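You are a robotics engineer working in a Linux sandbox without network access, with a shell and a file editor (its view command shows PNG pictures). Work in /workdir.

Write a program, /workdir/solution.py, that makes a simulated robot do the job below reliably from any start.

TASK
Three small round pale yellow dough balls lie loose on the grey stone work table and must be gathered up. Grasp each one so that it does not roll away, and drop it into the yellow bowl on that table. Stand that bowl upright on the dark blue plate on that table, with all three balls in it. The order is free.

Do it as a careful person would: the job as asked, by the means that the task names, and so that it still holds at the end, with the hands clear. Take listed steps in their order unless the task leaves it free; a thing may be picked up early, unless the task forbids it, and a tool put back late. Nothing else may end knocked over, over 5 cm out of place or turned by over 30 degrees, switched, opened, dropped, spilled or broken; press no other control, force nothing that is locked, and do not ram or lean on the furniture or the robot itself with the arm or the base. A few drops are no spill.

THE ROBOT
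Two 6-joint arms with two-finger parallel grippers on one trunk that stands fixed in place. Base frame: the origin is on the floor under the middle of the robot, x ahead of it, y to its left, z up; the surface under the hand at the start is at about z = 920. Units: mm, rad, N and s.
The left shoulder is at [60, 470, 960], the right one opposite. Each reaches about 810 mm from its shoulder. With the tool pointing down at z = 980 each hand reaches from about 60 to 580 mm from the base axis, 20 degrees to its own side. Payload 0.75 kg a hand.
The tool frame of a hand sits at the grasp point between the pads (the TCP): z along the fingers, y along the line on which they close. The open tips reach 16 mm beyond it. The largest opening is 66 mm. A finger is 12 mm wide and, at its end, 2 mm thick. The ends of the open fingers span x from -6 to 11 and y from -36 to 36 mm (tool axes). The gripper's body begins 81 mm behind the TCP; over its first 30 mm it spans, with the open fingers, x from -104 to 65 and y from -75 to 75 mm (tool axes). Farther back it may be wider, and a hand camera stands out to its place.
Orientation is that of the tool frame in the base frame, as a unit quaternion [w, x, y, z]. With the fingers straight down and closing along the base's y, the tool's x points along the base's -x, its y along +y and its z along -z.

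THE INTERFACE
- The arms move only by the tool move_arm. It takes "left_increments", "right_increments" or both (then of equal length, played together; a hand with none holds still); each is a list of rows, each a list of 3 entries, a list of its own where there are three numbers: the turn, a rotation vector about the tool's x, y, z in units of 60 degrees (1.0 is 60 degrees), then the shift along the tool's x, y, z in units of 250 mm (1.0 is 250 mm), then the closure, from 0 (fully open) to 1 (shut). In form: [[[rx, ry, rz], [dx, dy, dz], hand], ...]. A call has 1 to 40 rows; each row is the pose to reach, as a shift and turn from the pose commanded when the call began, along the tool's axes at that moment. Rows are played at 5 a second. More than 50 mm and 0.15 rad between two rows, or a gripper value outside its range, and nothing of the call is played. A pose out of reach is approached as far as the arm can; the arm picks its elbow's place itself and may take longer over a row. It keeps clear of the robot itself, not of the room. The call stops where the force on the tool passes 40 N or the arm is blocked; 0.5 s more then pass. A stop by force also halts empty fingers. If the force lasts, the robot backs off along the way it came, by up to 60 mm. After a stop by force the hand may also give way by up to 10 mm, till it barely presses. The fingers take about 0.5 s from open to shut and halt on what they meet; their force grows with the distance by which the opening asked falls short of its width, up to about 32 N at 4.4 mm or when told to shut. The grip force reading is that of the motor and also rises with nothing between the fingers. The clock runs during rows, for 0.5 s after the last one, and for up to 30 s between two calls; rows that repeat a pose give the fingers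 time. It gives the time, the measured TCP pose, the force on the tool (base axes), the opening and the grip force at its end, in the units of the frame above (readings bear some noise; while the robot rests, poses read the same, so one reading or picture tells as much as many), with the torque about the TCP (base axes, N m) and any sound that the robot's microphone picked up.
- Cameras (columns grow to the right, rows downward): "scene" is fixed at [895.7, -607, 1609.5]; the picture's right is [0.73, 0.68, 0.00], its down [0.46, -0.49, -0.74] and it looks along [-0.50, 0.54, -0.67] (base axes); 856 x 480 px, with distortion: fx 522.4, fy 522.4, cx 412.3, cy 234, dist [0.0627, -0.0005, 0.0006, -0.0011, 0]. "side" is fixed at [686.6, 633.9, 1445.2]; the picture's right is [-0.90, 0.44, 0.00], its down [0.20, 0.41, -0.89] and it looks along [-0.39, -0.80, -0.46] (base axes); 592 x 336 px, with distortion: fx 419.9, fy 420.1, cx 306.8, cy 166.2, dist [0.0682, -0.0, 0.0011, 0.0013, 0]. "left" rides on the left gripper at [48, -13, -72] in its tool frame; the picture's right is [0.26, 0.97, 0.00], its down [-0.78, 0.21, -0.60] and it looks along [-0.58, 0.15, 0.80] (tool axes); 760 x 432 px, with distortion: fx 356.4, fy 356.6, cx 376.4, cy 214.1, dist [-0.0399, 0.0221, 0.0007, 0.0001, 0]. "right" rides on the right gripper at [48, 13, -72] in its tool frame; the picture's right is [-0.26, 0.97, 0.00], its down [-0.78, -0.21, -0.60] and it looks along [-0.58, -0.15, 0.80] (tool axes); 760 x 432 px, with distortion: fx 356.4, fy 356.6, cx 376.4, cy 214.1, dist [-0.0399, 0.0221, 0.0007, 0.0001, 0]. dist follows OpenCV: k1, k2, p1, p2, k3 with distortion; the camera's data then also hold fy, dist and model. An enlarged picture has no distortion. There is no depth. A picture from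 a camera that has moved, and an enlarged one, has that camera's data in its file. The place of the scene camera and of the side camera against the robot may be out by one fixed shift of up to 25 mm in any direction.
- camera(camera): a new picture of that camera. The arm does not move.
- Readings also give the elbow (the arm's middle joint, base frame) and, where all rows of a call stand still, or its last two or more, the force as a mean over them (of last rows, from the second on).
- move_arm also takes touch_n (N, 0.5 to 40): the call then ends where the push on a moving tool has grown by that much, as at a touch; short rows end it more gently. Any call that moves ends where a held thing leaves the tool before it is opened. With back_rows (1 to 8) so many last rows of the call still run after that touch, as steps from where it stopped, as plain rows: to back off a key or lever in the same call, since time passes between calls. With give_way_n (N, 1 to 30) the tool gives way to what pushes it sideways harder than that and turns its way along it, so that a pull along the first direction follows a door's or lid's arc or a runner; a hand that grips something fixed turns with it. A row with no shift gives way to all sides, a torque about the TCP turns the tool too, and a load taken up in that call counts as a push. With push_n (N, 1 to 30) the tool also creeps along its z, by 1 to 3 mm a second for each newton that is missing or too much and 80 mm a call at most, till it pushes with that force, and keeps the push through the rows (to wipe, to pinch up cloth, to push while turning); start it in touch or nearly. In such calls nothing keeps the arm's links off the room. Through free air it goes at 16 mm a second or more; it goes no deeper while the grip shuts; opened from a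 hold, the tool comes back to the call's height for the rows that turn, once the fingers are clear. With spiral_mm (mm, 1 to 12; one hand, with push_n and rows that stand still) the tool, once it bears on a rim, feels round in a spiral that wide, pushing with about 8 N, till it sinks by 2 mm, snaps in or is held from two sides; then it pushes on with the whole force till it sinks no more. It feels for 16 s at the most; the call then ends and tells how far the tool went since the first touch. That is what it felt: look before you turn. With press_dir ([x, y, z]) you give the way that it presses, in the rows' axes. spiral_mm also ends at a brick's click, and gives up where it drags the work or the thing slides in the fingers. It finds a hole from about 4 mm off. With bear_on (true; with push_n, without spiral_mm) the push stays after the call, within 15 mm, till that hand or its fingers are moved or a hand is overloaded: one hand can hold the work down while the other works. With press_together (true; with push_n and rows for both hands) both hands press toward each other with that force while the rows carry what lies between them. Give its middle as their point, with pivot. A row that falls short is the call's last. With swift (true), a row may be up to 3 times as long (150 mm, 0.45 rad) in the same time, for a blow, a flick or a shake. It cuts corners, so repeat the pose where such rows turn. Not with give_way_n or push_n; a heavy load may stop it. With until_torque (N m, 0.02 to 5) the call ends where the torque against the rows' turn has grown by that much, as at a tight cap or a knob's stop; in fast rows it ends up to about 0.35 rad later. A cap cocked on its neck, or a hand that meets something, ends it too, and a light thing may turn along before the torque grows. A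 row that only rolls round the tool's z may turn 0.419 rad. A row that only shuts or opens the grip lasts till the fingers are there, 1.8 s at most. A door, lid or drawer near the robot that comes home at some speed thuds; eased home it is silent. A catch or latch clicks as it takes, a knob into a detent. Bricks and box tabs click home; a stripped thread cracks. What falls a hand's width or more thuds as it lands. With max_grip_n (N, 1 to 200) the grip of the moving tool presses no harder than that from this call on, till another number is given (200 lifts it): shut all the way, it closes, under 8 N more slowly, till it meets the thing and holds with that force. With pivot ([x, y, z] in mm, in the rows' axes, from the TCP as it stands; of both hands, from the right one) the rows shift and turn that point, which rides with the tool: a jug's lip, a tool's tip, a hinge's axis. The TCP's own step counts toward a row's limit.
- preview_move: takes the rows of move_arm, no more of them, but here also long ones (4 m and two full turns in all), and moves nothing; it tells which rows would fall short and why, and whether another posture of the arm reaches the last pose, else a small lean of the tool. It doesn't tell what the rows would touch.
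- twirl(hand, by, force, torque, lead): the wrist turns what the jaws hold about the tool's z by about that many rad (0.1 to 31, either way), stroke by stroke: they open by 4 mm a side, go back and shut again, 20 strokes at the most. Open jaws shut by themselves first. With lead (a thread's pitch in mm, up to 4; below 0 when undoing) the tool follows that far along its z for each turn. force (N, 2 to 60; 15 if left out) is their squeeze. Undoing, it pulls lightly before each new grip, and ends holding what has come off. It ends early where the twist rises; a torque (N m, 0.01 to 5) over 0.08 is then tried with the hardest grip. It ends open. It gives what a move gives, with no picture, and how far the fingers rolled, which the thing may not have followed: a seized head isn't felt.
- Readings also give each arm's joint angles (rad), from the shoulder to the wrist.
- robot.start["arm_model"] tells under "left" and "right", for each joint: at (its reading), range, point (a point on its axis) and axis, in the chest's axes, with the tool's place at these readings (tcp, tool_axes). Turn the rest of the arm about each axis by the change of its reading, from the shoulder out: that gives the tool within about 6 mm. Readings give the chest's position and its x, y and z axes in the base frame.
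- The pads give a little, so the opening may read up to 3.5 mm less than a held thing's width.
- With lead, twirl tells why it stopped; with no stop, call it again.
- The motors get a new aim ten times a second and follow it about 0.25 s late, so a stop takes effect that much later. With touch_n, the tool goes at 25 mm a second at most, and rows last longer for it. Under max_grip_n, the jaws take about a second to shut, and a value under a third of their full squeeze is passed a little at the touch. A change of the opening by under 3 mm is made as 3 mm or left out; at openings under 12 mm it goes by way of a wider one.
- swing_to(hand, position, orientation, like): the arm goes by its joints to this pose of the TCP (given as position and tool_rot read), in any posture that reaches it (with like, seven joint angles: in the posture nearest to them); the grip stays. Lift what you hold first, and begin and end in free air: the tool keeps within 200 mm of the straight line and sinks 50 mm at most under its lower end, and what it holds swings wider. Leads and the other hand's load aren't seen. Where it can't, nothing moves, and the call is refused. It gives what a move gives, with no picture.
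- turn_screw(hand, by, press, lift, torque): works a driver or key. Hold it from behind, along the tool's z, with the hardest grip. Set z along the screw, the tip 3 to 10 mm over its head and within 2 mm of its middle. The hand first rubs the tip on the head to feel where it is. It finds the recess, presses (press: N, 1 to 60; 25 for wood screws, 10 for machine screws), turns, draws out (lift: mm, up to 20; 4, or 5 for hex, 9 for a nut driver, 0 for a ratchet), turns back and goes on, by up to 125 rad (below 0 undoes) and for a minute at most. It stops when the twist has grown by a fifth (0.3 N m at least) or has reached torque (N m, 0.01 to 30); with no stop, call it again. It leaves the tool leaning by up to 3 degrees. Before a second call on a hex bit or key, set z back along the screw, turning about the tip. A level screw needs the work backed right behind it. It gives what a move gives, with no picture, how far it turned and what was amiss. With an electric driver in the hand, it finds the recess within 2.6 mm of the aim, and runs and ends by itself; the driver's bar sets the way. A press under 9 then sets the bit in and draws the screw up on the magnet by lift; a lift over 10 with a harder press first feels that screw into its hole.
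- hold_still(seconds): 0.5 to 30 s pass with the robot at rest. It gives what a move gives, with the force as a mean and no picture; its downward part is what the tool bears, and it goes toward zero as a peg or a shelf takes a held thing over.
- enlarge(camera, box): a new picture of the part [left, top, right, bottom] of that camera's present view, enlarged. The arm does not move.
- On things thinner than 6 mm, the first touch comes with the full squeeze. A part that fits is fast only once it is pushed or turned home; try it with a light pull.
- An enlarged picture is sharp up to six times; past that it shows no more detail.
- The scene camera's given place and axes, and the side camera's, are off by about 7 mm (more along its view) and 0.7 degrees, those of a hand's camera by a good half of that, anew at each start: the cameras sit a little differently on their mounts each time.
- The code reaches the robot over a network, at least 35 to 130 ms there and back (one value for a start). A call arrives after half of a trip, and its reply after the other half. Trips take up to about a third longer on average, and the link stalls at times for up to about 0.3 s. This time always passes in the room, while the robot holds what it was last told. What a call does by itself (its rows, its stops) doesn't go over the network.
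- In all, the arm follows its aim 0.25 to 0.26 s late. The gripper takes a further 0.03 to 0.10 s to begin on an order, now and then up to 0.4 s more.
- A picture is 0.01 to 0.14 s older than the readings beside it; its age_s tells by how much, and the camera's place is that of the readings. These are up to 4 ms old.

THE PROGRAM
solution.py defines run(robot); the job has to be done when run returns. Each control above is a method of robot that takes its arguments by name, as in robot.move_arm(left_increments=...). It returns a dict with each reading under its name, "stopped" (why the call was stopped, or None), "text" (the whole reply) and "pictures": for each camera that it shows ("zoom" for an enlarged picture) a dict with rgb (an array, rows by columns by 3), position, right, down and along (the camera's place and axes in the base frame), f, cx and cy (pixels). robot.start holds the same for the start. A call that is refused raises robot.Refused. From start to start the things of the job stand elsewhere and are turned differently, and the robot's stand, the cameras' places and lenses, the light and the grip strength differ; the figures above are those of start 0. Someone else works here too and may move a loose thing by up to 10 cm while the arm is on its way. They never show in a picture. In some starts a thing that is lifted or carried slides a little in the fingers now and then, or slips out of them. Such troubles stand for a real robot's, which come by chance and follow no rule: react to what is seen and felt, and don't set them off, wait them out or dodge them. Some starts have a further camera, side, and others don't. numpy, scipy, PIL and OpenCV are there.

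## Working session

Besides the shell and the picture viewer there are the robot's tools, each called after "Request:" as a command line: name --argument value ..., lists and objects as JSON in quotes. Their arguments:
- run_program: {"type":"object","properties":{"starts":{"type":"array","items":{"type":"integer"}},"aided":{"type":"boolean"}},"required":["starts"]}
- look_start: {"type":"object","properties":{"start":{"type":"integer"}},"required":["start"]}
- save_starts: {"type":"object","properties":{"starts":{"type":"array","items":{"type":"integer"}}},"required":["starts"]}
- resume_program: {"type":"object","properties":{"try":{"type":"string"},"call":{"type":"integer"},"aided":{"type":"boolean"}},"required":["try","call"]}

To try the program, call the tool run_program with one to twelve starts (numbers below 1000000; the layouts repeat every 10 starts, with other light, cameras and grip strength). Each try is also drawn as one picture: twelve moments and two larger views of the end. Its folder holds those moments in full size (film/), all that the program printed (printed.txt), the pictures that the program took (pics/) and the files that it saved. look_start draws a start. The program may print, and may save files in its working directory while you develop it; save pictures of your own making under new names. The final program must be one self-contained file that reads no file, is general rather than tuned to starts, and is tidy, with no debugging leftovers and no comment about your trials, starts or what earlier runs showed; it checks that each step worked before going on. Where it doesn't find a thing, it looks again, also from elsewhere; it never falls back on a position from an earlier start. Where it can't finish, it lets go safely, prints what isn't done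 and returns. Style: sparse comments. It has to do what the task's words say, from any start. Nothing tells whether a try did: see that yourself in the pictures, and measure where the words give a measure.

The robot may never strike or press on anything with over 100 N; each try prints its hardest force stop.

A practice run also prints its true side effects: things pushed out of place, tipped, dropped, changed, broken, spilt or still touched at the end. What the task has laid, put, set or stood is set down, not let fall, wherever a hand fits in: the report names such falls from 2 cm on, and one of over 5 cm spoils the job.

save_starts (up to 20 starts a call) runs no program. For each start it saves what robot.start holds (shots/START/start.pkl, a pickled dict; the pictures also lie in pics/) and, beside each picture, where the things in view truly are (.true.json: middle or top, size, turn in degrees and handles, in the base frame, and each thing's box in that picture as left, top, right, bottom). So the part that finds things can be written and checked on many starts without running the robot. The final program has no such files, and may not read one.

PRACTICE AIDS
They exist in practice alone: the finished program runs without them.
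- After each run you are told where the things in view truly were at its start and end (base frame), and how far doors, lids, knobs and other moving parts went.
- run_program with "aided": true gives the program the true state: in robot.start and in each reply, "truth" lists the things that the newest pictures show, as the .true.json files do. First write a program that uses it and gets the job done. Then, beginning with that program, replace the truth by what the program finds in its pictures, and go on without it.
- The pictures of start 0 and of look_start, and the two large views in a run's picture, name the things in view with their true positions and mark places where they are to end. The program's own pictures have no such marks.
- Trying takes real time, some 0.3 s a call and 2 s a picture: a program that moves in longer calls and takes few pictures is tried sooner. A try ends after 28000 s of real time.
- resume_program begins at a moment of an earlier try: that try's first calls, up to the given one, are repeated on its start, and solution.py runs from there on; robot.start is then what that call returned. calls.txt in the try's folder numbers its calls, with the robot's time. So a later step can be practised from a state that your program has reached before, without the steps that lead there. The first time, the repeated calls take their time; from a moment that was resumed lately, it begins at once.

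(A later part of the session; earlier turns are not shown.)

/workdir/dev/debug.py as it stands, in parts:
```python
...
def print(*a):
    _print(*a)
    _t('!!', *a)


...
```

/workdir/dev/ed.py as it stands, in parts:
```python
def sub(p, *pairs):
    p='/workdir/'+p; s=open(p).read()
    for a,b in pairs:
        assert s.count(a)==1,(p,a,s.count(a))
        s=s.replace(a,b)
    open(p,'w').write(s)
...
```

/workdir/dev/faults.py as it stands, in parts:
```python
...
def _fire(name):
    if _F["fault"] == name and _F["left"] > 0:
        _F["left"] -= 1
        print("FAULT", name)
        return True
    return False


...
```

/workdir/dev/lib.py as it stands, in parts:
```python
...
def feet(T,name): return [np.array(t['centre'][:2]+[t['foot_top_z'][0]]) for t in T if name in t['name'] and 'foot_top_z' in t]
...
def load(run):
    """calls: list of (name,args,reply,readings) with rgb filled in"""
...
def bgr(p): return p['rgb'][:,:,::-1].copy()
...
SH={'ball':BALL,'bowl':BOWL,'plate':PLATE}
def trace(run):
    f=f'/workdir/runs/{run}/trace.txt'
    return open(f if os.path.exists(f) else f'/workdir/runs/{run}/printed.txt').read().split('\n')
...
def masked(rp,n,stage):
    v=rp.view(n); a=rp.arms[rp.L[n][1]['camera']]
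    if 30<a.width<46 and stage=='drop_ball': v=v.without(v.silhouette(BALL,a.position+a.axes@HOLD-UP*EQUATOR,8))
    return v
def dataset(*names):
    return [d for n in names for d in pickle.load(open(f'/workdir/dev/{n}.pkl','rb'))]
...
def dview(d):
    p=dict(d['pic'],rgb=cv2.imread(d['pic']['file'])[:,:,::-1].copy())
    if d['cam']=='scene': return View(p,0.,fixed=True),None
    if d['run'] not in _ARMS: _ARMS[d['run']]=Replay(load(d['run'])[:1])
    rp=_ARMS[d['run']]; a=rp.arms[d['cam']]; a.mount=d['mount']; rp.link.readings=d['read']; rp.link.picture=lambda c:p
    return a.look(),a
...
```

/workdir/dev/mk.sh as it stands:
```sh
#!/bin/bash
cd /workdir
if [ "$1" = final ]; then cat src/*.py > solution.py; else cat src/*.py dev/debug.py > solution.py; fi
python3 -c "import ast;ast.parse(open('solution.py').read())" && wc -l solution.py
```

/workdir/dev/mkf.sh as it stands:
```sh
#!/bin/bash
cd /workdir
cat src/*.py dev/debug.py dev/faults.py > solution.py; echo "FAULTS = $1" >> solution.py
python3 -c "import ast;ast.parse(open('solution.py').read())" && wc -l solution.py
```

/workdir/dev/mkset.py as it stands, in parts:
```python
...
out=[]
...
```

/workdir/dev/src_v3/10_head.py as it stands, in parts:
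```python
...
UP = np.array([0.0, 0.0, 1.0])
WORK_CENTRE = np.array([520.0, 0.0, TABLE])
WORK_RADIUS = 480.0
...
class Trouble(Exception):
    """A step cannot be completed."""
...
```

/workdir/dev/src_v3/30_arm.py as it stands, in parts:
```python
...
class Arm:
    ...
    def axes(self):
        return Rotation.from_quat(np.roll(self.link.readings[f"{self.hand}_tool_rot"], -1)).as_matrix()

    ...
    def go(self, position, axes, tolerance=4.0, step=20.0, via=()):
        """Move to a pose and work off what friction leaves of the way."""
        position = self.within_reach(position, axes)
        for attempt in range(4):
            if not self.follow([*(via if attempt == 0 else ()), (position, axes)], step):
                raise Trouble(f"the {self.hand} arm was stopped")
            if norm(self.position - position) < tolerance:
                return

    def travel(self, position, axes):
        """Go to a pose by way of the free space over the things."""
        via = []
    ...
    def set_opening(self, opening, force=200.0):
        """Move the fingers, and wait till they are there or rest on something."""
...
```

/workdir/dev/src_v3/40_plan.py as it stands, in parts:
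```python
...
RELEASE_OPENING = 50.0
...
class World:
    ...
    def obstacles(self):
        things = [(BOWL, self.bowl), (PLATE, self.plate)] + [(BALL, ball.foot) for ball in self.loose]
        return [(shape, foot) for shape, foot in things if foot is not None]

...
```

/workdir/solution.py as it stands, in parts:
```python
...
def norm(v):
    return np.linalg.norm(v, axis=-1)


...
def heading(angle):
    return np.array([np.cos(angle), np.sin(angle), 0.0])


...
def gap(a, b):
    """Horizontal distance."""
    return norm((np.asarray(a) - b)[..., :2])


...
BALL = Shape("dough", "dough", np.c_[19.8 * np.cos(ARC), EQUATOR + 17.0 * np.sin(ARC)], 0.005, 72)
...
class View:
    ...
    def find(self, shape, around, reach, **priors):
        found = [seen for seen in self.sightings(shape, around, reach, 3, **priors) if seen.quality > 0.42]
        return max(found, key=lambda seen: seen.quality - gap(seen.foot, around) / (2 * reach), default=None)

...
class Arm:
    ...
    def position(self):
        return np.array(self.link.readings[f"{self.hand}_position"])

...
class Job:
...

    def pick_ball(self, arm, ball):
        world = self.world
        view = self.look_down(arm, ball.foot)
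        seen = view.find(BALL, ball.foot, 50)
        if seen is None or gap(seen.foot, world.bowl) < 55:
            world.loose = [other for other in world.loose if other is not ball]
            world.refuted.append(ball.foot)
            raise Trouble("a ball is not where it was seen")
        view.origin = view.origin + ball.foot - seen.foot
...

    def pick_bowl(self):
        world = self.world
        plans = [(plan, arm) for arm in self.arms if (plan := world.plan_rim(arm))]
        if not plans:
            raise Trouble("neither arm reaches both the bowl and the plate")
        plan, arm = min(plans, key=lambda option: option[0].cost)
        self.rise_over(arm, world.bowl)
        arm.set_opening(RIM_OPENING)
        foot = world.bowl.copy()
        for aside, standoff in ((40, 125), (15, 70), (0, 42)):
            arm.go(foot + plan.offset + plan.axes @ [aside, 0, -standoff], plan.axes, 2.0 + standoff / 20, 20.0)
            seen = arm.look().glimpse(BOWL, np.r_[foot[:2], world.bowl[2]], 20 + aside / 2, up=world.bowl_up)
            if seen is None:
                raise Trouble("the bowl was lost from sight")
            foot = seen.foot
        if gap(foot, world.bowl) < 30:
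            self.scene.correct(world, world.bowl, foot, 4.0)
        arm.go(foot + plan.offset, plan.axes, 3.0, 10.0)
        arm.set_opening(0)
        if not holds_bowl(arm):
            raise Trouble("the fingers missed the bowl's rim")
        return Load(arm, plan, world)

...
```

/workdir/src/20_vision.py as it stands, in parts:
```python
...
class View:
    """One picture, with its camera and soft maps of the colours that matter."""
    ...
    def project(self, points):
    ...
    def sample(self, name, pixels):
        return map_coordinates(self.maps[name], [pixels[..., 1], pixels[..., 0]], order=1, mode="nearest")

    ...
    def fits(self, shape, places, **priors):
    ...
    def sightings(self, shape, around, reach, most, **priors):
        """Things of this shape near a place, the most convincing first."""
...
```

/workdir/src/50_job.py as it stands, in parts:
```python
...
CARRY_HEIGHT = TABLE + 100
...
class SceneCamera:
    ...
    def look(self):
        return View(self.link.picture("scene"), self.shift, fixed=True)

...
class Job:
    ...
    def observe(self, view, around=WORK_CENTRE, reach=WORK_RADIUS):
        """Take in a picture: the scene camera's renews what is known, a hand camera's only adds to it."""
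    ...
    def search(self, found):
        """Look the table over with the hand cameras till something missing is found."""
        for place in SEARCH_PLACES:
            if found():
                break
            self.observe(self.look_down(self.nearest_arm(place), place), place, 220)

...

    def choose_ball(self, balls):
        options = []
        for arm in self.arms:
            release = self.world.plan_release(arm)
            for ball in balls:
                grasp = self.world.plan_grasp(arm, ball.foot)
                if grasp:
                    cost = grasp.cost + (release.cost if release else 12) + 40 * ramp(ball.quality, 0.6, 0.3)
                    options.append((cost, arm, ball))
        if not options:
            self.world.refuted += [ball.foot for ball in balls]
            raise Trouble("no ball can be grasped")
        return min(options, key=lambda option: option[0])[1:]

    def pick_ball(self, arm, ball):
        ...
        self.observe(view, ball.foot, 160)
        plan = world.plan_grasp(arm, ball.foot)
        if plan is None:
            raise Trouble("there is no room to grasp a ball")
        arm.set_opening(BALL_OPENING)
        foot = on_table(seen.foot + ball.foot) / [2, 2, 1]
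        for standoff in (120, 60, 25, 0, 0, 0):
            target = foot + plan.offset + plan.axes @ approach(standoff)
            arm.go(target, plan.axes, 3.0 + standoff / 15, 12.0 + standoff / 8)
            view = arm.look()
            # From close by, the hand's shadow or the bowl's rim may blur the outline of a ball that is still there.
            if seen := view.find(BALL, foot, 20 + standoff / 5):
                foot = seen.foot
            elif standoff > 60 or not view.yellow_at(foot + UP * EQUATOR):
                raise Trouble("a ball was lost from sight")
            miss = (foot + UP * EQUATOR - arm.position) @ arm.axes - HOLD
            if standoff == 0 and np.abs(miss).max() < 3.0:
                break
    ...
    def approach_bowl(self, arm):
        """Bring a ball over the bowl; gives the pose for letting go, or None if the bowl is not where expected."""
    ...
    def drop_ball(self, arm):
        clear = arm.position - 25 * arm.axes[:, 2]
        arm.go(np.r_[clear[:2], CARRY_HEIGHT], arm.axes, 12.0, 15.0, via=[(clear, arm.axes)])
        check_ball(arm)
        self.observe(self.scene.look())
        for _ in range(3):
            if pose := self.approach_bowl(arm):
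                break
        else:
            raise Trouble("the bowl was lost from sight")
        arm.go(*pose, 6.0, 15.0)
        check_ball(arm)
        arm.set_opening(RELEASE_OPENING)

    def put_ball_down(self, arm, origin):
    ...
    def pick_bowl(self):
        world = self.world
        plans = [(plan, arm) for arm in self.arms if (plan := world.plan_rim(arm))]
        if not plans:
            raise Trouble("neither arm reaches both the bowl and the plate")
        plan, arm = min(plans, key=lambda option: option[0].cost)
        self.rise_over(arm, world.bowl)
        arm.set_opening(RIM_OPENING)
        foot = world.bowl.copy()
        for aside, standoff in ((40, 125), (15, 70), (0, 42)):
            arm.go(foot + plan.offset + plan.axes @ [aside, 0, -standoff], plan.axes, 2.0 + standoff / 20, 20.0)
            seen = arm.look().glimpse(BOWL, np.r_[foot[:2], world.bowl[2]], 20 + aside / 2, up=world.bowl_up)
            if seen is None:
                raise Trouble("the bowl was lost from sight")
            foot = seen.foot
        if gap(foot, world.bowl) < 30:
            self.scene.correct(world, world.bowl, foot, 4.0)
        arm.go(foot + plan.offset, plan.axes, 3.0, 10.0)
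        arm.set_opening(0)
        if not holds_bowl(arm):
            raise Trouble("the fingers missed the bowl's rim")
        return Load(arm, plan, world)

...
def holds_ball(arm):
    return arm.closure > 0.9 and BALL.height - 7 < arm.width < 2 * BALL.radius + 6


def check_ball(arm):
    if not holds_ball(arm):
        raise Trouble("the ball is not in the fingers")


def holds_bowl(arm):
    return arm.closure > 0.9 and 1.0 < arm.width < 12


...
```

```bash
cd /workdir && for s in 650015 77453 8836 120458; do echo "== $s"; ls runs/016_start$s/pics | grep png | sed 's/.png//' | tr '\n' ' '; echo; done
```

```text
== 650015
000_left 000_right 000_scene 000_side 003_scene 005_right 006_scene 008_right 012_right 014_right 017_right 022_right 028_right 034_right 042_scene 044_right 045_scene 049_left 053_left 055_left 058_left 060_left 065_scene 067_left 070_scene 078_scene 080_right 081_scene 085_left 088_left 090_left 093_left 095_left 100_scene 102_left 104_scene 111_scene 113_right 114_scene 118_left 121_left 123_left 125_left 128_left 132_scene 134_left 136_scene 143_scene 145_right 146_scene 150_right 152_right 155_right 159_right 162_right 163_scene 165_right 174_scene 176_right 177_scene 
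== 77453
000_left 000_right 000_scene 000_side 004_scene 006_right 007_scene 011_left 015_left 017_left 019_left 022_left 027_scene 029_left 032_scene 040_scene 042_right 043_scene 047_left 050_scene 052_right 053_scene 057_left 061_left 063_left 065_left 067_left 072_scene 074_left 077_scene 084_scene 086_right 087_scene 089_right 093_right 095_right 097_right 099_right 104_scene 106_right 108_scene 115_scene 117_right 118_scene 122_right 124_right 127_right 131_right 134_right 135_scene 137_right 146_scene 148_right 149_scene 
== 8836
000_left 000_right 000_scene 000_side 004_scene 006_right 007_scene 011_left 015_left 017_left 022_scene 024_right 025_scene 029_left 033_left 035_left 037_left 039_left 044_scene 046_left 049_scene 056_scene 058_right 059_scene 063_left 067_left 069_left 071_left 073_left 078_scene 080_left 083_scene 090_scene 092_right 093_scene 097_left 100_left 102_left 104_left 107_left 111_scene 113_left 115_scene 122_scene 124_right 125_scene 129_right 131_right 134_right 138_right 141_right 142_scene 144_right 153_scene 155_right 156_scene 
== 120458
000_left 000_right 000_scene 000_side 004_scene 006_right 007_scene 009_right 013_right 015_right 021_scene 023_right 024_scene 026_right 030_right 032_right 034_right 037_right 042_scene 044_right 047_scene 054_scene 056_right 057_scene 059_right 063_right 065_right 068_right 070_right 072_right 077_scene 080_right 082_scene 089_scene 091_right 092_scene 094_right 098_right 100_right 102_right 105_right 109_scene 111_right 113_scene 120_scene 122_right 123_scene 127_right 130_right 132_right 136_right 140_right 141_scene 145_right 155_scene 157_right 158_scene 
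```

View /workdir/runs/016_start650015/film.png

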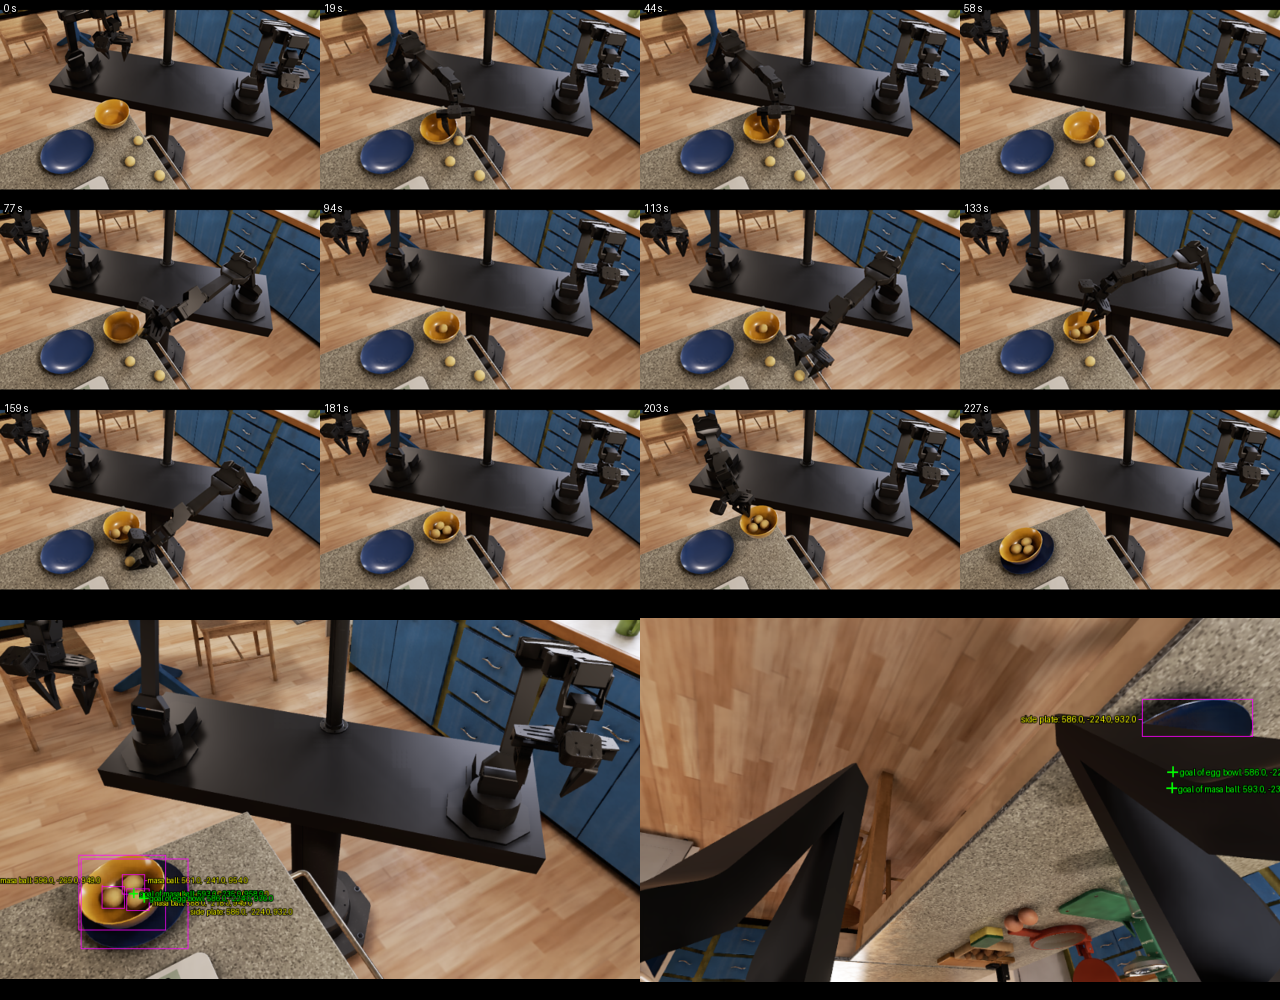

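```bash
cd /workdir && python3 - <<'E'
import cv2, numpy as np, json
ns=('006_scene','008_right','012_right','014_right','017_right','022_right','028_right','034_right','042_scene')
r=[]
for n in ns:
    im=cv2.resize(cv2.imread(f'runs/016_start650015/pics/{n}.png'),(640,360),interpolation=cv2.INTER_AREA)
    cv2.putText(im,n,(5,20),0,0.6,(255,255,255),2); r.append(im)
    print(n,json.load(open(f'runs/016_start650015/pics/{n}.json'))['position'])
cv2.imwrite('dev/chk2.png',np.vstack([np.hstack(r[i:i+3]) for i in (0,3,6)]))
E
sed -n 1,42p runs/016_start650015/calls.txt | tr '\n' ';'
```

```text
006_scene [1001.5, 221.4, 1744.9]
008_right [329.5, -140.2, 1209.6]
012_right [315.1, -26.4, 1062.9]
014_right [363.0, -3.6, 1029.2]
017_right [381.6, 2.1, 1000.3]
022_right [395.0, 8.1, 983.7]
028_right [394.8, 6.9, 982.3]
034_right [394.8, 6.8, 982.4]
042_scene [1001.5, 221.4, 1744.9]
1 1.6 s move_arm;2 4.8 s move_arm;3 4.8 s camera;4 8.1 s move_arm;5 8.2 s camera;6 8.4 s camera;7 12.4 s move_arm;8 12.4 s camera;9 13.9 s move_arm;10 16.1 s move_arm;11 16.2 s camera;12 17.9 s move_arm;13 17.9 s camera;14 19.4 s move_arm;15 19.5 s camera;16 20.9 s move_arm;17 21.9 s move_arm;18 22.9 s move_arm;19 23.9 s move_arm;20 23.9 s camera;21 25.0 s move_arm;22 26.0 s move_arm;23 26.9 s move_arm;24 27.9 s move_arm;25 28.0 s camera;26 29.1 s move_arm;27 30.1 s move_arm;28 31.1 s move_arm;29 32.1 s move_arm;30 32.1 s camera;31 38.0 s move_arm;32 39.0 s move_arm;33 41.9 s move_arm;34 43.8 s move_arm;35 48.8 s move_arm;36 48.9 s camera;37 52.5 s move_arm;38 52.6 s camera;39 52.8 s camera;40 58.2 s move_arm;41 61.6 s move_arm;42 61.7 s camera;
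```

View /workdir/dev/chk2.png

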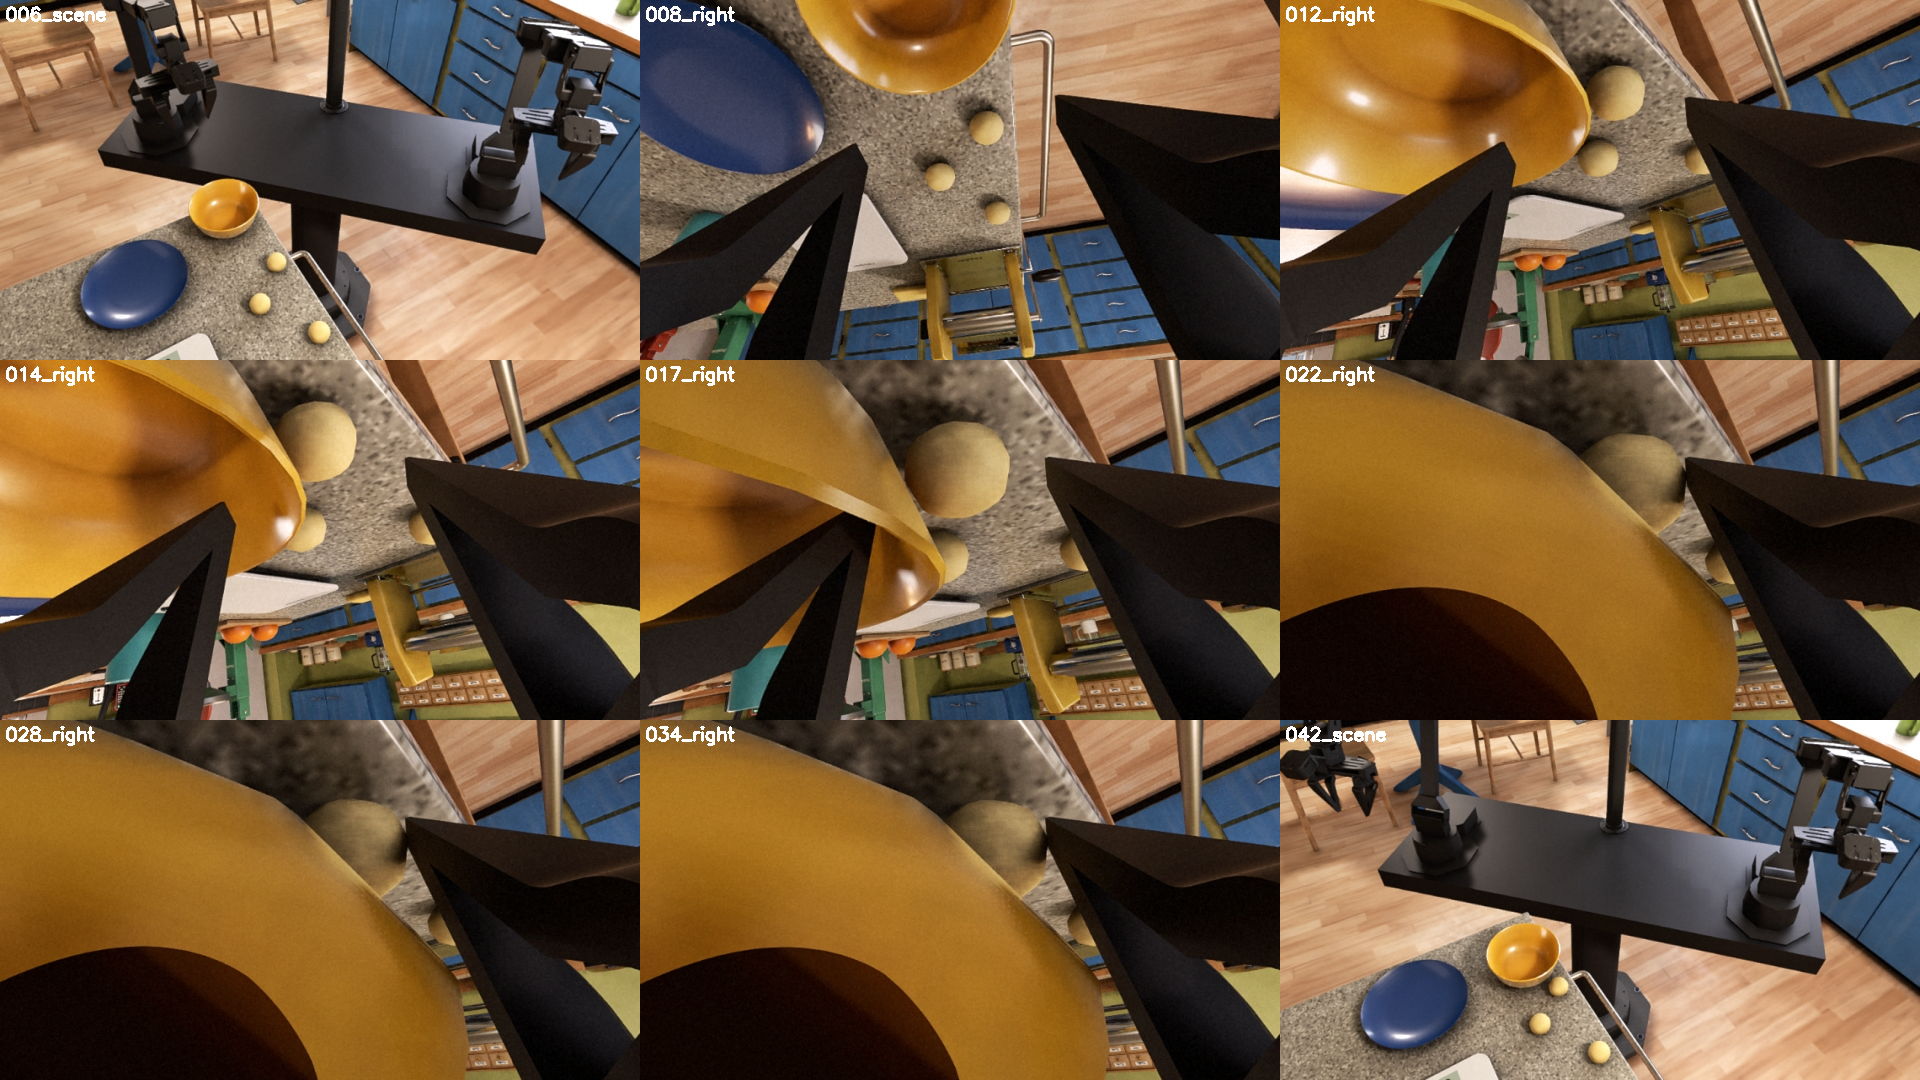

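```bash
cd /workdir/dev && cp ../solution.py final_v1.py && python3 mkset.py '01[234]_' set4.pkl && cat > u10.py <<'E'
from lib import *
from multiprocessing import Pool
import time, collections
D=[d for d in dataset('set1','set2','set3','set4') if d['stage'] in ('pick_ball','drop_ball','pick_bowl')]
def one(i):
    d=D[i]; rng=np.random.default_rng(i); T=d['truth']; v,a=dview(d); out=[]
    off=np.zeros(3)
    if a is not None:
        if d['stage']!='pick_ball' or a.position[2]>1100 or a.position[2]<950: return []
        balls=feet(T,'ball')
        if not balls: return []
        b=min(balls,key=lambda f:norm(f-a.position)); s=v.find(BALL,b,40)
        if s is None: return []
        v.origin=v.origin+b-s.foot
    for name in ('bowl','plate'):
        f=feet(T,name)
        if not f: continue
        f=f[0]; t0=time.process_time()
        s=v.find(SH[name],f+np.r_[rng.normal(0,5,2),0],110); dt=time.process_time()-t0
        wrong=f+heading(rng.uniform(0,6.3))*rng.uniform(50,100)
        w=v.find(SH[name],wrong,110)
        out.append((i,name,'scene' if a is None else 'hand',gap(f,b) if a is not None else 0,None if s is None else (s.foot-f,s.quality),None if w is None else gap(w.foot,wrong),dt))
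    return out
idx=range(len(D))
with Pool(2) as p: R=[x for o in p.map(one,idx,chunksize=20) for x in o]
pickle.dump(R,open('u10.pkl','wb'))
for name in ('bowl','plate'):
    for lo,hi in ((0,110),(110,140),(140,180),(180,900)):
        r=[x for x in R if x[1]==name and x[2]=='hand' and lo<=x[3]<hi]
        if r: print(name,'hand',lo,hi,len(r),'found',sum(x[4] is not None for x in r),'off>20',sum(x[4] is not None and gap(x[4][0],0)>20 for x in r),'off>28',sum(x[4] is not None and gap(x[4][0],0)>28 for x in r),'move caught',sum(x[5] is not None and x[5]>30 for x in r),'t %.2f'%np.mean([x[6] for x in r]))
    r=[x for x in R if x[1]==name and x[2]=='scene']
    by=collections.defaultdict(list)
    for x in r:
        if x[4] is not None: by[D[x[0]]['run'],tuple(np.round(feet(D[x[0]]['truth'],name)[0]/20))].append((x[4][0],x[0],x[4][1]))
    dev=[(gap(e,np.median([q[0] for q in v],axis=0)),D[i]['run'],D[i]['n'],round(q,2)) for v in by.values() for e,i,q in v]
    print(name,'scene',len(r),'found',len(dev),'move caught',sum(x[5] is not None and x[5]>30 for x in r),'t %.2f'%np.mean([x[6] for x in r]),sorted(dev)[-5:])
for x in R:
    if x[2]=='hand' and x[4] is not None and gap(x[4][0],0)>24: print(D[x[0]]['run'],D[x[0]]['n'],x[1],'dist %.0f'%x[3],x[4][0],'q %.2f'%x[4][1])
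E
time python3 u10.py 2>&1 | tail -50
```

```text
1229
Counter({(False, 'pick_ball'): 482, (False, 'survey'): 172, (True, 'drop_ball'): 156, (True, 'survey'): 145, (False, 'pick_bowl'): 120, (False, 'drop_ball'): 71, (False, 'bring_over_plate'): 54, (True, 'bring_over_plate'): 29})
bowl hand 180 900 431 found 5 off>20 0 off>28 0 move caught 5 t 0.01
bowl scene 307 found 290 move caught 283 t 0.05 [(np.float64(10.317803687031846), '012_start107', 77, np.float64(0.44)), (np.float64(11.169304339815007), '013_start111', 80, np.float64(1.0)), (np.float64(12.63127256605091), '013_start111', 21, np.float64(0.53)), (np.float64(14.033680953504492), '013_start118', 21, np.float64(0.85)), (np.float64(68.25666876947439), '009_start13', 80, np.float64(0.47))]
plate hand 110 140 3 found 1 off>20 1 off>28 1 move caught 1 t 0.08
plate hand 140 180 36 found 17 off>20 1 off>28 1 move caught 17 t 0.04
plate hand 180 900 608 found 93 off>20 33 off>28 21 move caught 85 t 0.02
plate scene 307 found 292 move caught 289 t 0.05 [(np.float64(1.3784565777867963), '014_start104', 30, np.float64(0.72)), (np.float64(1.769560148566993), '010_start29', 45, np.float64(0.48)), (np.float64(2.845343902290759), '012_start104', 21, np.float64(0.61)), (np.float64(2.8538774723405647), '012_start103', 95, np.float64(0.77)), (np.float64(4.438820000378644), '013_start114', 21, np.float64(0.56))]
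006_start4 63 bowl dist 131 [ 18.4 -24.4   1.6] q 0.70
006_start4 63 plate dist 304 [ 76.4 -70.3 -13.4] q 0.86
006_start4 65 plate dist 304 [ 68.8 -29.3  -0.7] q 0.53
006_start4 67 plate dist 304 [  50.3 -105.4    1.1] q 0.45
007_start5 157 plate dist 206 [ 18.6 -23.9 -11.7] q 1.00
009_start10 63 plate dist 367 [-23.7  13.7  -1.1] q 0.84
009_start10 67 plate dist 367 [-32.1  21.6   1.1] q 0.72
009_start19 65 plate dist 272 [-14.4 -31.5  -8.7] q 1.00
010_start28 36 plate dist 402 [ 69.3 -19.6   3.2] q 0.56
010_start28 38 plate dist 402 [ 56.9 -12.4   2.9] q 0.78
010_start28 40 plate dist 402 [105.4 -23.3   3.9] q 0.71
012_start100 71 bowl dist 102 [-4.8 37.4 15.7] q 0.51
012_start100 100 plate dist 367 [ -5.5 -31.8  -8. ] q 0.82
012_start102 114 bowl dist 126 [35.4 79.2  0.6] q 0.67
012_start102 116 bowl dist 126 [23.4 25.7 -1.7] q 0.77
012_start102 116 plate dist 209 [ -3.  -48.2 -14.2] q 0.45
012_start102 134 bowl dist 126 [36.3 46.7  6.4] q 0.52
012_start102 164 plate dist 209 [ 0.9 25.3 -0.9] q 0.64
012_start102 253 bowl dist 126 [16.8 35.6  8.8] q 0.61
012_start102 253 plate dist 209 [ 0.9 37.  -1.6] q 0.48
012_start102 255 bowl dist 126 [15.9 25.2  4.4] q 0.76
012_start102 255 plate dist 209 [ 1.7 26.3 -2.8] q 0.45
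012_start102 375 bowl dist 126 [19.6 38.5 11.1] q 0.65
012_start102 375 plate dist 209 [ 1.4 29.2 -3. ] q 0.50
012_start103 33 bowl dist 153 [16.7 49.7 19.4] q 0.72
012_start103 62 plate dist 180 [  9.5 -31.6   1. ] q 0.46
012_start103 89 plate dist 198 [  30.7 -101.5  -13.5] q 0.88
012_start103 118 plate dist 114 [-28.5  27.6  -5.3] q 0.52
012_start106 85 bowl dist 135 [  54.1 -120.    13.8] q 0.43
012_start106 89 plate dist 226 [ 16.6 -34.4  -4.4] q 1.00
012_start107 71 plate dist 288 [ 1.9 29.2 -2.2] q 0.66
012_start109 64 plate dist 351 [-21.9  16.3  -2. ] q 0.58
012_start109 66 plate dist 351 [-21.   12.3  -1.6] q 0.45
013_start111 95 bowl dist 108 [ 3.4 42.   4. ] q 0.71
013_start111 97 bowl dist 108 [-27.7  26.2  -6. ] q 0.66
013_start111 99 plate dist 231 [13.4 78.2 -3.1] q 0.45
013_start116 91 bowl dist 158 [ 7.3 23.4  0.8] q 0.75
013_start116 95 plate dist 232 [ 6.1 81.9 -1.7] q 0.68
013_start116 122 plate dist 264 [-7.7 23.8  3.2] q 0.84
014_start104 56 plate dist 305 [ 74.  -46.2  -2.4] q 0.56
014_start104 58 plate dist 304 [ 64.8 -74.3   1.2] q 0.69
014_start111 100 bowl dist 95 [23.9 69.8 -1.2] q 0.49
014_start111 102 bowl dist 95 [14.2 42.1 -5.9] q 0.56
014_start116 101 plate dist 200 [ 44.9 -15.6  -4.9] q 0.55
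real	3m48.874s
user	6m28.681s
sys	0m48.113s
```

```bash
cd /workdir && python3 - <<'E'
import re,glob,numpy as np,collections
rows=[]
for f in sorted(glob.glob('runs/0[01][0-9]_*/trace.txt')):
    if f<'runs/009': continue
    st='';prev=0
    for l in open(f):
        if l.startswith('=='): st=l.split()[1]
        m=re.match(r'\s+#(\d+) (\w+) go \[([^\]]*)\] miss \[([^\]]*)\]',l)
        k=re.match(r'\s+#(\d+)',l)
        if m:
            rows.append((st,int(m[1])-prev,np.linalg.norm(np.array(m[4].split(),float)),float(m[3].split()[2]),f[5:-10],int(m[1])))
        if k: prev=int(k[1])
for st in ('pick_ball','drop_ball','pick_bowl','bring_over_plate','set_down','put_ball_down'):
    r=[x for x in rows if x[0]==st and x[3]<1100]
    print(st,len(r),collections.Counter(x[1] for x in r),[(x[4],x[5],round(x[2],1),x[3]) for x in r if x[1]>=4][:8])
E
```

```text
pick_ball 789 Counter({1: 775, 2: 11, 4: 2, 3: 1}) [('012_start102', 400, np.float64(2.4), 949.1), ('013_start116', 101, np.float64(1.8), 945.9)]
drop_ball 605 Counter({1: 603, 2: 2}) []
pick_bowl 258 Counter({1: 256, 2: 2}) []
bring_over_plate 130 Counter({1: 73, 2: 55, 3: 2}) []
set_down 58 Counter({1: 50, 2: 7, 3: 1}) []
put_ball_down 6 Counter({1: 6}) []
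```

```bash
cd /workdir/dev && python3 - <<'E'
from ed import *
sub('src/30_arm.py',
('''        """Move to a pose and work off what friction leaves of the way."""
''','''        """Move to a pose and work off what friction leaves of the way; False if the tool stays short of it."""
'''),
('''            if norm(self.position - position) < tolerance:
                return

''','''            if norm(self.position - position) < tolerance:
                return True
        return False

'''))
sub('src/50_job.py',
('''    def choose_ball(self, balls):
''','''    def disturbed(self):
        """Whether the bowl or the plate shows away from its known place."""
        view = self.scene.look()
        return any((seen := view.find(shape, foot, 120)) and gap(seen.foot, foot) > 28
                   for shape, foot in self.world.obstacles() if shape is not BALL)

    def advance(self, arm, *move):
        """One stage of the way down between the things."""
        if not arm.go(*move):
            raise Trouble(f"something is in the way of the {arm.hand} hand")
        if self.disturbed():
            raise Trouble("the bowl or the plate has moved")

    def choose_ball(self, balls):
'''),
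('''            arm.go(target, plan.axes, 3.0 + standoff / 15, 12.0 + standoff / 8)
''','''            self.advance(arm, target, plan.axes, 3.0 + standoff / 15, 12.0 + standoff / 8)
'''),
('''        clear = arm.position - 25 * arm.axes[:, 2]
        arm.go(np.r_[clear[:2], CARRY_HEIGHT], arm.axes, 12.0, 15.0, via=[(clear, arm.axes)])
        check_ball(arm)
        self.observe(self.scene.look())
        for _ in range(3):
            if pose := self.approach_bowl(arm):
                break
        else:
            raise Trouble("the bowl was lost from sight")
        arm.go(*pose, 6.0, 15.0)
        check_ball(arm)
        arm.set_opening(RELEASE_OPENING)
''','''        lift_ball(arm)
        self.observe(self.scene.look())
        for _ in range(3):
            if pose := self.approach_bowl(arm):
                arm.go(*pose, 6.0, 15.0)
                check_ball(arm)
                if not self.disturbed():
                    arm.set_opening(RELEASE_OPENING)
                    return
                lift_ball(arm)
        raise Trouble("the bowl was lost from sight")
'''),
('''            arm.go(foot + plan.offset + plan.axes @ [aside, 0, -standoff], plan.axes, 2.0 + standoff / 20, 20.0)
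''','''            target = foot + plan.offset + plan.axes @ [aside, 0, -standoff]
            self.advance(arm, target, plan.axes, 2.0 + standoff / 20, 20.0)
'''),
('''def holds_bowl(arm):
''','''def lift_ball(arm):
    clear = arm.position - 25 * arm.axes[:, 2]
    arm.go(np.r_[clear[:2], max(clear[2], CARRY_HEIGHT)], arm.axes, 12.0, 15.0, via=[(clear, arm.axes)])
    check_ball(arm)


def holds_bowl(arm):
'''))
s=open('/workdir/dev/faults.py').read()
s+='''
_disturbed = Job.disturbed
def _new_disturbed(self):
    held = any(holds_ball(arm) for arm in self.arms)
    if held and _fire("false_release") or not held and len(self.world.inside) == 3 and _fire("false_rim"):
        return True
    return _disturbed(self)
Job.disturbed = _new_disturbed
'''
open('/workdir/dev/faults.py','w').write(s)
E
cd /workdir; python3 - <<'E'
import cv2, numpy as np
rows=[]
for s,ns in ((77453,('043_scene','047_left','050_scene')),(8836,('007_scene','017_left','022_scene')),(120458,('007_scene','015_right','021_scene'))):
    r=[]
    for n in ns:
        im=cv2.resize(cv2.imread(f'runs/016_start{s}/pics/{n}.png'),(520,292),interpolation=cv2.INTER_AREA)
        cv2.putText(im,f'{s} {n}',(5,20),0,0.6,(255,255,255),2); r.append(im)
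    rows.append(np.hstack(r))
cv2.imwrite('dev/chk2.png',np.vstack(rows))
E
dev/mkf.sh "{2:'false_release', 7:'false_rim'}"
```

```text
1467 solution.py
```

View /workdir/dev/chk2.png

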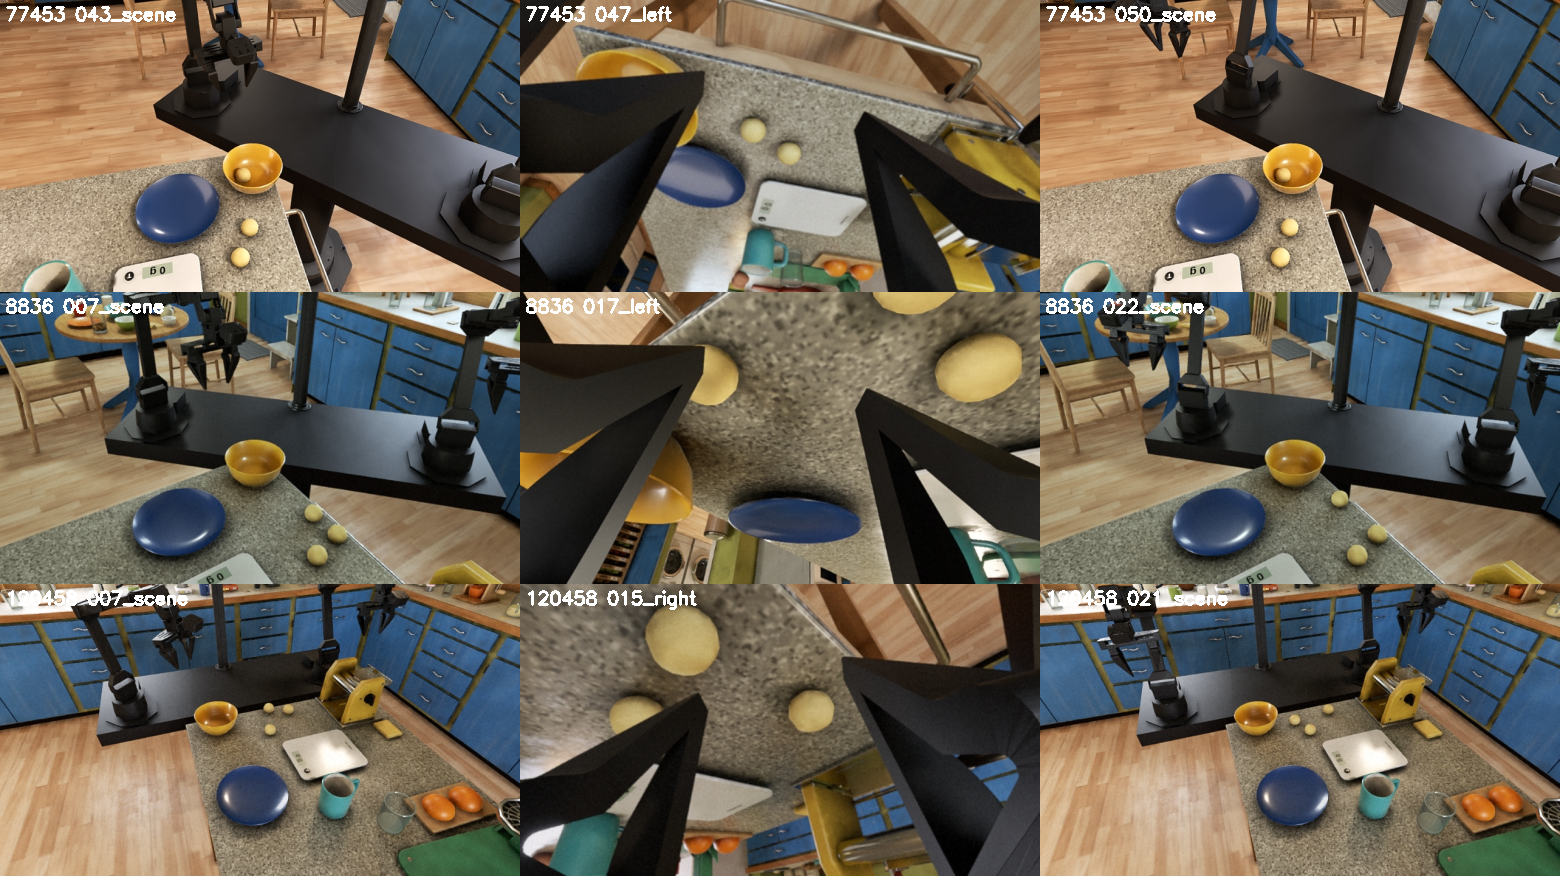

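Request:
run_program --starts '[650015,202,207]' --aided true

```text
start 650015: the program ran to its end; ended at 204 s after 156 calls; force stops 0; side effects: none; picture: runs/017_start650015/film.png
truly, at the start (base frame, mm): masa ball middle [595.0, 144.0, 935.0], turned -60.0 degrees; egg bowl middle [390.0, -118.0, 950.0], turned -39.0 degrees; masa ball middle [473.0, 25.0, 935.0], turned 115.0 degrees; masa ball middle [570.0, 23.0, 935.0], turned 73.0 degrees; side plate middle [586.0, -224.0, 932.0], turned -42.0 degrees
truly, at the end (base frame, mm): masa ball middle [585.0, -198.0, 949.0], turned -62.0 degrees; egg bowl middle [587.0, -226.0, 959.0], turned -61.0 degrees; masa ball middle [579.0, -237.0, 949.0], turned 115.0 degrees; masa ball middle [618.0, -225.0, 952.0], turned 55.0 degrees; side plate middle [586.0, -224.0, 932.0], turned -42.0 degrees
truly, parts that move: kitchen scale tare button slides from 0 (shut) to 2 (open) mm: -0 at the start, -0 to -0 on the way, -0 at the end; front pasta roll turns from 0 (shut) to 360 (open) degrees: 0 at the start, 0 to 0 on the way, 0 at the end; pasta roller crank turns from 0 (shut) to 360 (open) degrees: 0 at the start, 0 to 0 on the way, 0 at the end; back pasta roll turns from 0 (shut) to 360 (open) degrees: 0 at the start, 0 to 0 on the way, 0 at the end; pasta thickness dial turns from 0 (shut) to 180 (open) degrees: -0 at the start, -0 to -0 on the way, -0 at the end
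Looking again: a ball was lost from sight.

start 202: the program ran to its end; ended at 226 s after 161 calls; force stops 0; side effects: none; picture: runs/017_start202/film.png
truly, at the start (base frame, mm): masa ball middle [622.0, 228.0, 935.0], turned -29.0 degrees; egg bowl middle [359.0, 15.0, 950.0], turned 38.0 degrees; masa ball middle [474.0, 144.0, 935.0], turned -12.0 degrees; masa ball middle [583.0, 180.0, 935.0], turned 53.0 degrees; side plate middle [583.0, -143.0, 932.0], turned -33.0 degrees
truly, at the end (base frame, mm): masa ball middle [575.0, -110.0, 949.0], turned -80.0 degrees; egg bowl middle [575.0, -139.0, 959.0], turned 23.0 degrees; masa ball middle [543.0, -154.0, 952.0], turned -130.0 degrees; masa ball middle [583.0, -153.0, 949.0], turned -42.0 degrees; side plate middle [583.0, -143.0, 932.0], turned -33.0 degrees
truly, parts that move: pasta roller crank turns from 0 (shut) to 360 (open) degrees: 0 at the start, 0 to 0 on the way, 0 at the end; front pasta roll turns from 0 (shut) to 360 (open) degrees: 0 at the start, 0 to 0 on the way, 0 at the end; back pasta roll turns from 0 (shut) to 360 (open) degrees: 0 at the start, 0 to 0 on the way, 0 at the end; pasta thickness dial turns from 0 (shut) to 180 (open) degrees: -0 at the start, -0 to -0 on the way, -0 at the end; kitchen scale tare button slides from 0 (shut) to 2 (open) mm: -0 at the start, -0 to -0 on the way, -0 at the end
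Looking again: a ball was lost from sight.
FAULT false_release

start 207: the program ran to its end; ended at 242 s after 179 calls; force stops 0; side effects: none; picture: runs/017_start207/film.png
truly, at the start (base frame, mm): masa ball middle [518.0, 115.0, 935.0], turned -153.0 degrees; egg bowl middle [322.0, -105.0, 950.0], turned 40.0 degrees; masa ball middle [388.0, -2.0, 935.0], turned 149.0 degrees; masa ball middle [418.0, 63.0, 935.0], turned -127.0 degrees; side plate middle [540.0, -243.0, 932.0], turned 0.0 degrees; kitchen scale tare button middle [689.0, -139.0, 939.0], slid to -0.0 (shut 0.0, open 2.0)
truly, at the end (base frame, mm): masa ball middle [521.0, -208.0, 952.0], turned 110.0 degrees; egg bowl middle [533.0, -237.0, 959.0], turned 21.0 degrees; masa ball middle [524.0, -254.0, 949.0], turned 147.0 degrees; masa ball middle [555.0, -229.0, 949.0], turned -148.0 degrees; side plate middle [540.0, -243.0, 932.0], turned 0.0 degrees
truly, parts that move: kitchen scale tare button slides from 0 (shut) to 2 (open) mm: -0 at the start, -0 to -0 on the way, -0 at the end; pasta roller crank turns from 0 (shut) to 360 (open) degrees: 0 at the start, 0 to 0 on the way, 0 at the end; front pasta roll turns from 0 (shut) to 360 (open) degrees: 0 at the start, 0 to 0 on the way, 0 at the end; back pasta roll turns from 0 (shut) to 360 (open) degrees: 0 at the start, 0 to 0 on the way, 0 at the end; pasta thickness dial turns from 0 (shut) to 180 (open) degrees: -0 at the start, -0 to -0 on the way, -0 at the end
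Looking again: a ball was lost from sight.
Looking again: a ball is not where it was seen.
FAULT false_rim
Looking again: the bowl or the plate has moved.
```

```bash
cd /workdir && grep -B7 'not where it was seen' runs/017_start207/trace.txt | cut -c1-200; cd dev && python3 - <<'E'
from lib import *
def P(run,n):
    p=json.load(open(f'/workdir/runs/{run}/pics/{n}.json')); p['rgb']=cv2.imread(f'/workdir/runs/{run}/pics/{n}.png')[:,:,::-1].copy(); return p
run='016_start77453'
casts=[View(P(run,n)).cast for n in ('000_left','011_left','047_left')]
print(np.round(np.array(casts)*100))
v=View(P(run,'047_left'),cast=np.median(casts,axis=0))
for b in ([463,4,920],[534,26,920]):
    b=np.array(b,float); pl=v.search(BALL,b,50,3); print(b,pl)
    for s in v.fits(BALL,pl): print('   ',s.foot,'q %.2f sup %.2f'%(s.quality,s.support),[round(float(v.sample(k,v.project(s.foot[None]+UP*15))[0]),2) for k in ('gold','red','dough','light')])
s=View(P(run,'043_scene'),fixed=True); print([(x.foot,round(x.quality,2)) for x in s.sightings(BALL,WORK_CENTRE,WORK_RADIUS,25,slack=3)])
cv2.imwrite('chk2.png',np.hstack([bgr(P(run,'047_left')),cv2.cvtColor((v.maps['dough']*255).astype(np.uint8),cv2.COLOR_GRAY2BGR)]))
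E
cd .. && dev/mk.sh
```

```text
      find scene plate [ 543.1 -240.5  920. ] d [-0.  0.  0.] q 0.75 sup 0.72 lean 2 err [3.1 2.5 0. ]
      loose [228.4   4.9] q0.69 inside [4. 4.] [ -4. -16.] shift [ -6.7 -14.3   7.7]
      loose [228.4   4.9] q0.69 inside [16. 16.] [-20.  22.] [  0. -16.] shift [ -6.7 -14.3   7.7]
== pick_ball after #130 t=172 right [228.4   4.9 920. ]
   #131 right go [ 195.   -89.4 1150. ] miss [ 0.8  2.1 -0.6] 0.3deg tilt 10 w 65.8 F [-1.1 -5.  -1. ]
      #132 camera {'camera': 'right'}
      find hand ball None near [228.4   4.9 920. ]
!! Looking again: a ball is not where it was seen.
[[-3.  0.  2.]
 [-4.  0.  4.]
 [-4.  0.  4.]]
[463.   4. 920.] [array([473.,  -1., 920.])]
    [467.7   6.5 931.7] q 0.96 sup 0.96 [0.24, 0.08, 1.0, 5.43]
[534.  26. 920.] [array([550.,  18., 920.])]
    [536.5  27.3 935.7] q 1.00 sup 1.00 [0.22, 0.07, 1.0, 5.43]
[(array([469.1,  -8.4, 920. ]), np.float64(0.78)), (array([541.1,  15.1, 920. ]), np.float64(0.68))]
1375 solution.py
```

Request:
resume_program --try "016_start650015" --call 2 --aided true

```text
start 650015: the program ran to its end; ended at 5 s after 0 calls; force stops 0; side effects: none; picture: runs/018_start650015/film.png
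truly, at the start (base frame, mm): masa ball middle [595.0, 144.0, 935.0], turned -60.0 degrees; egg bowl middle [390.0, -118.0, 950.0], turned -39.0 degrees; masa ball middle [473.0, 25.0, 935.0], turned 115.0 degrees; masa ball middle [570.0, 23.0, 935.0], turned 73.0 degrees; side plate middle [586.0, -224.0, 932.0], turned -42.0 degrees
truly, at the end (base frame, mm): masa ball middle [595.0, 144.0, 935.0], turned -60.0 degrees; egg bowl middle [390.0, -118.0, 950.0], turned -39.0 degrees; masa ball middle [473.0, 25.0, 935.0], turned 115.0 degrees; masa ball middle [570.0, 23.0, 935.0], turned 73.0 degrees; side plate middle [586.0, -224.0, 932.0], turned -42.0 degrees
Traceback (most recent call last):
  File "solution.py", line 1370, in run
    _run(_Spy(robot))
    ~~~~^^^^^^^^^^^^^
  File "solution.py", line 1269, in run
    Job(robot).run()
    ~~~^^^^^^^
  File "solution.py", line 917, in __init__
    self.arms = [Arm(self.link, hand) for hand in HANDS]
                 ~~~^^^^^^^^^^^^^^^^^
  File "solution.py", line 494, in __init__
    view = View(start["pictures"][hand])
                ~~~~~~~~~~~~~~~~~^^^^^^
KeyError: 'left'
```

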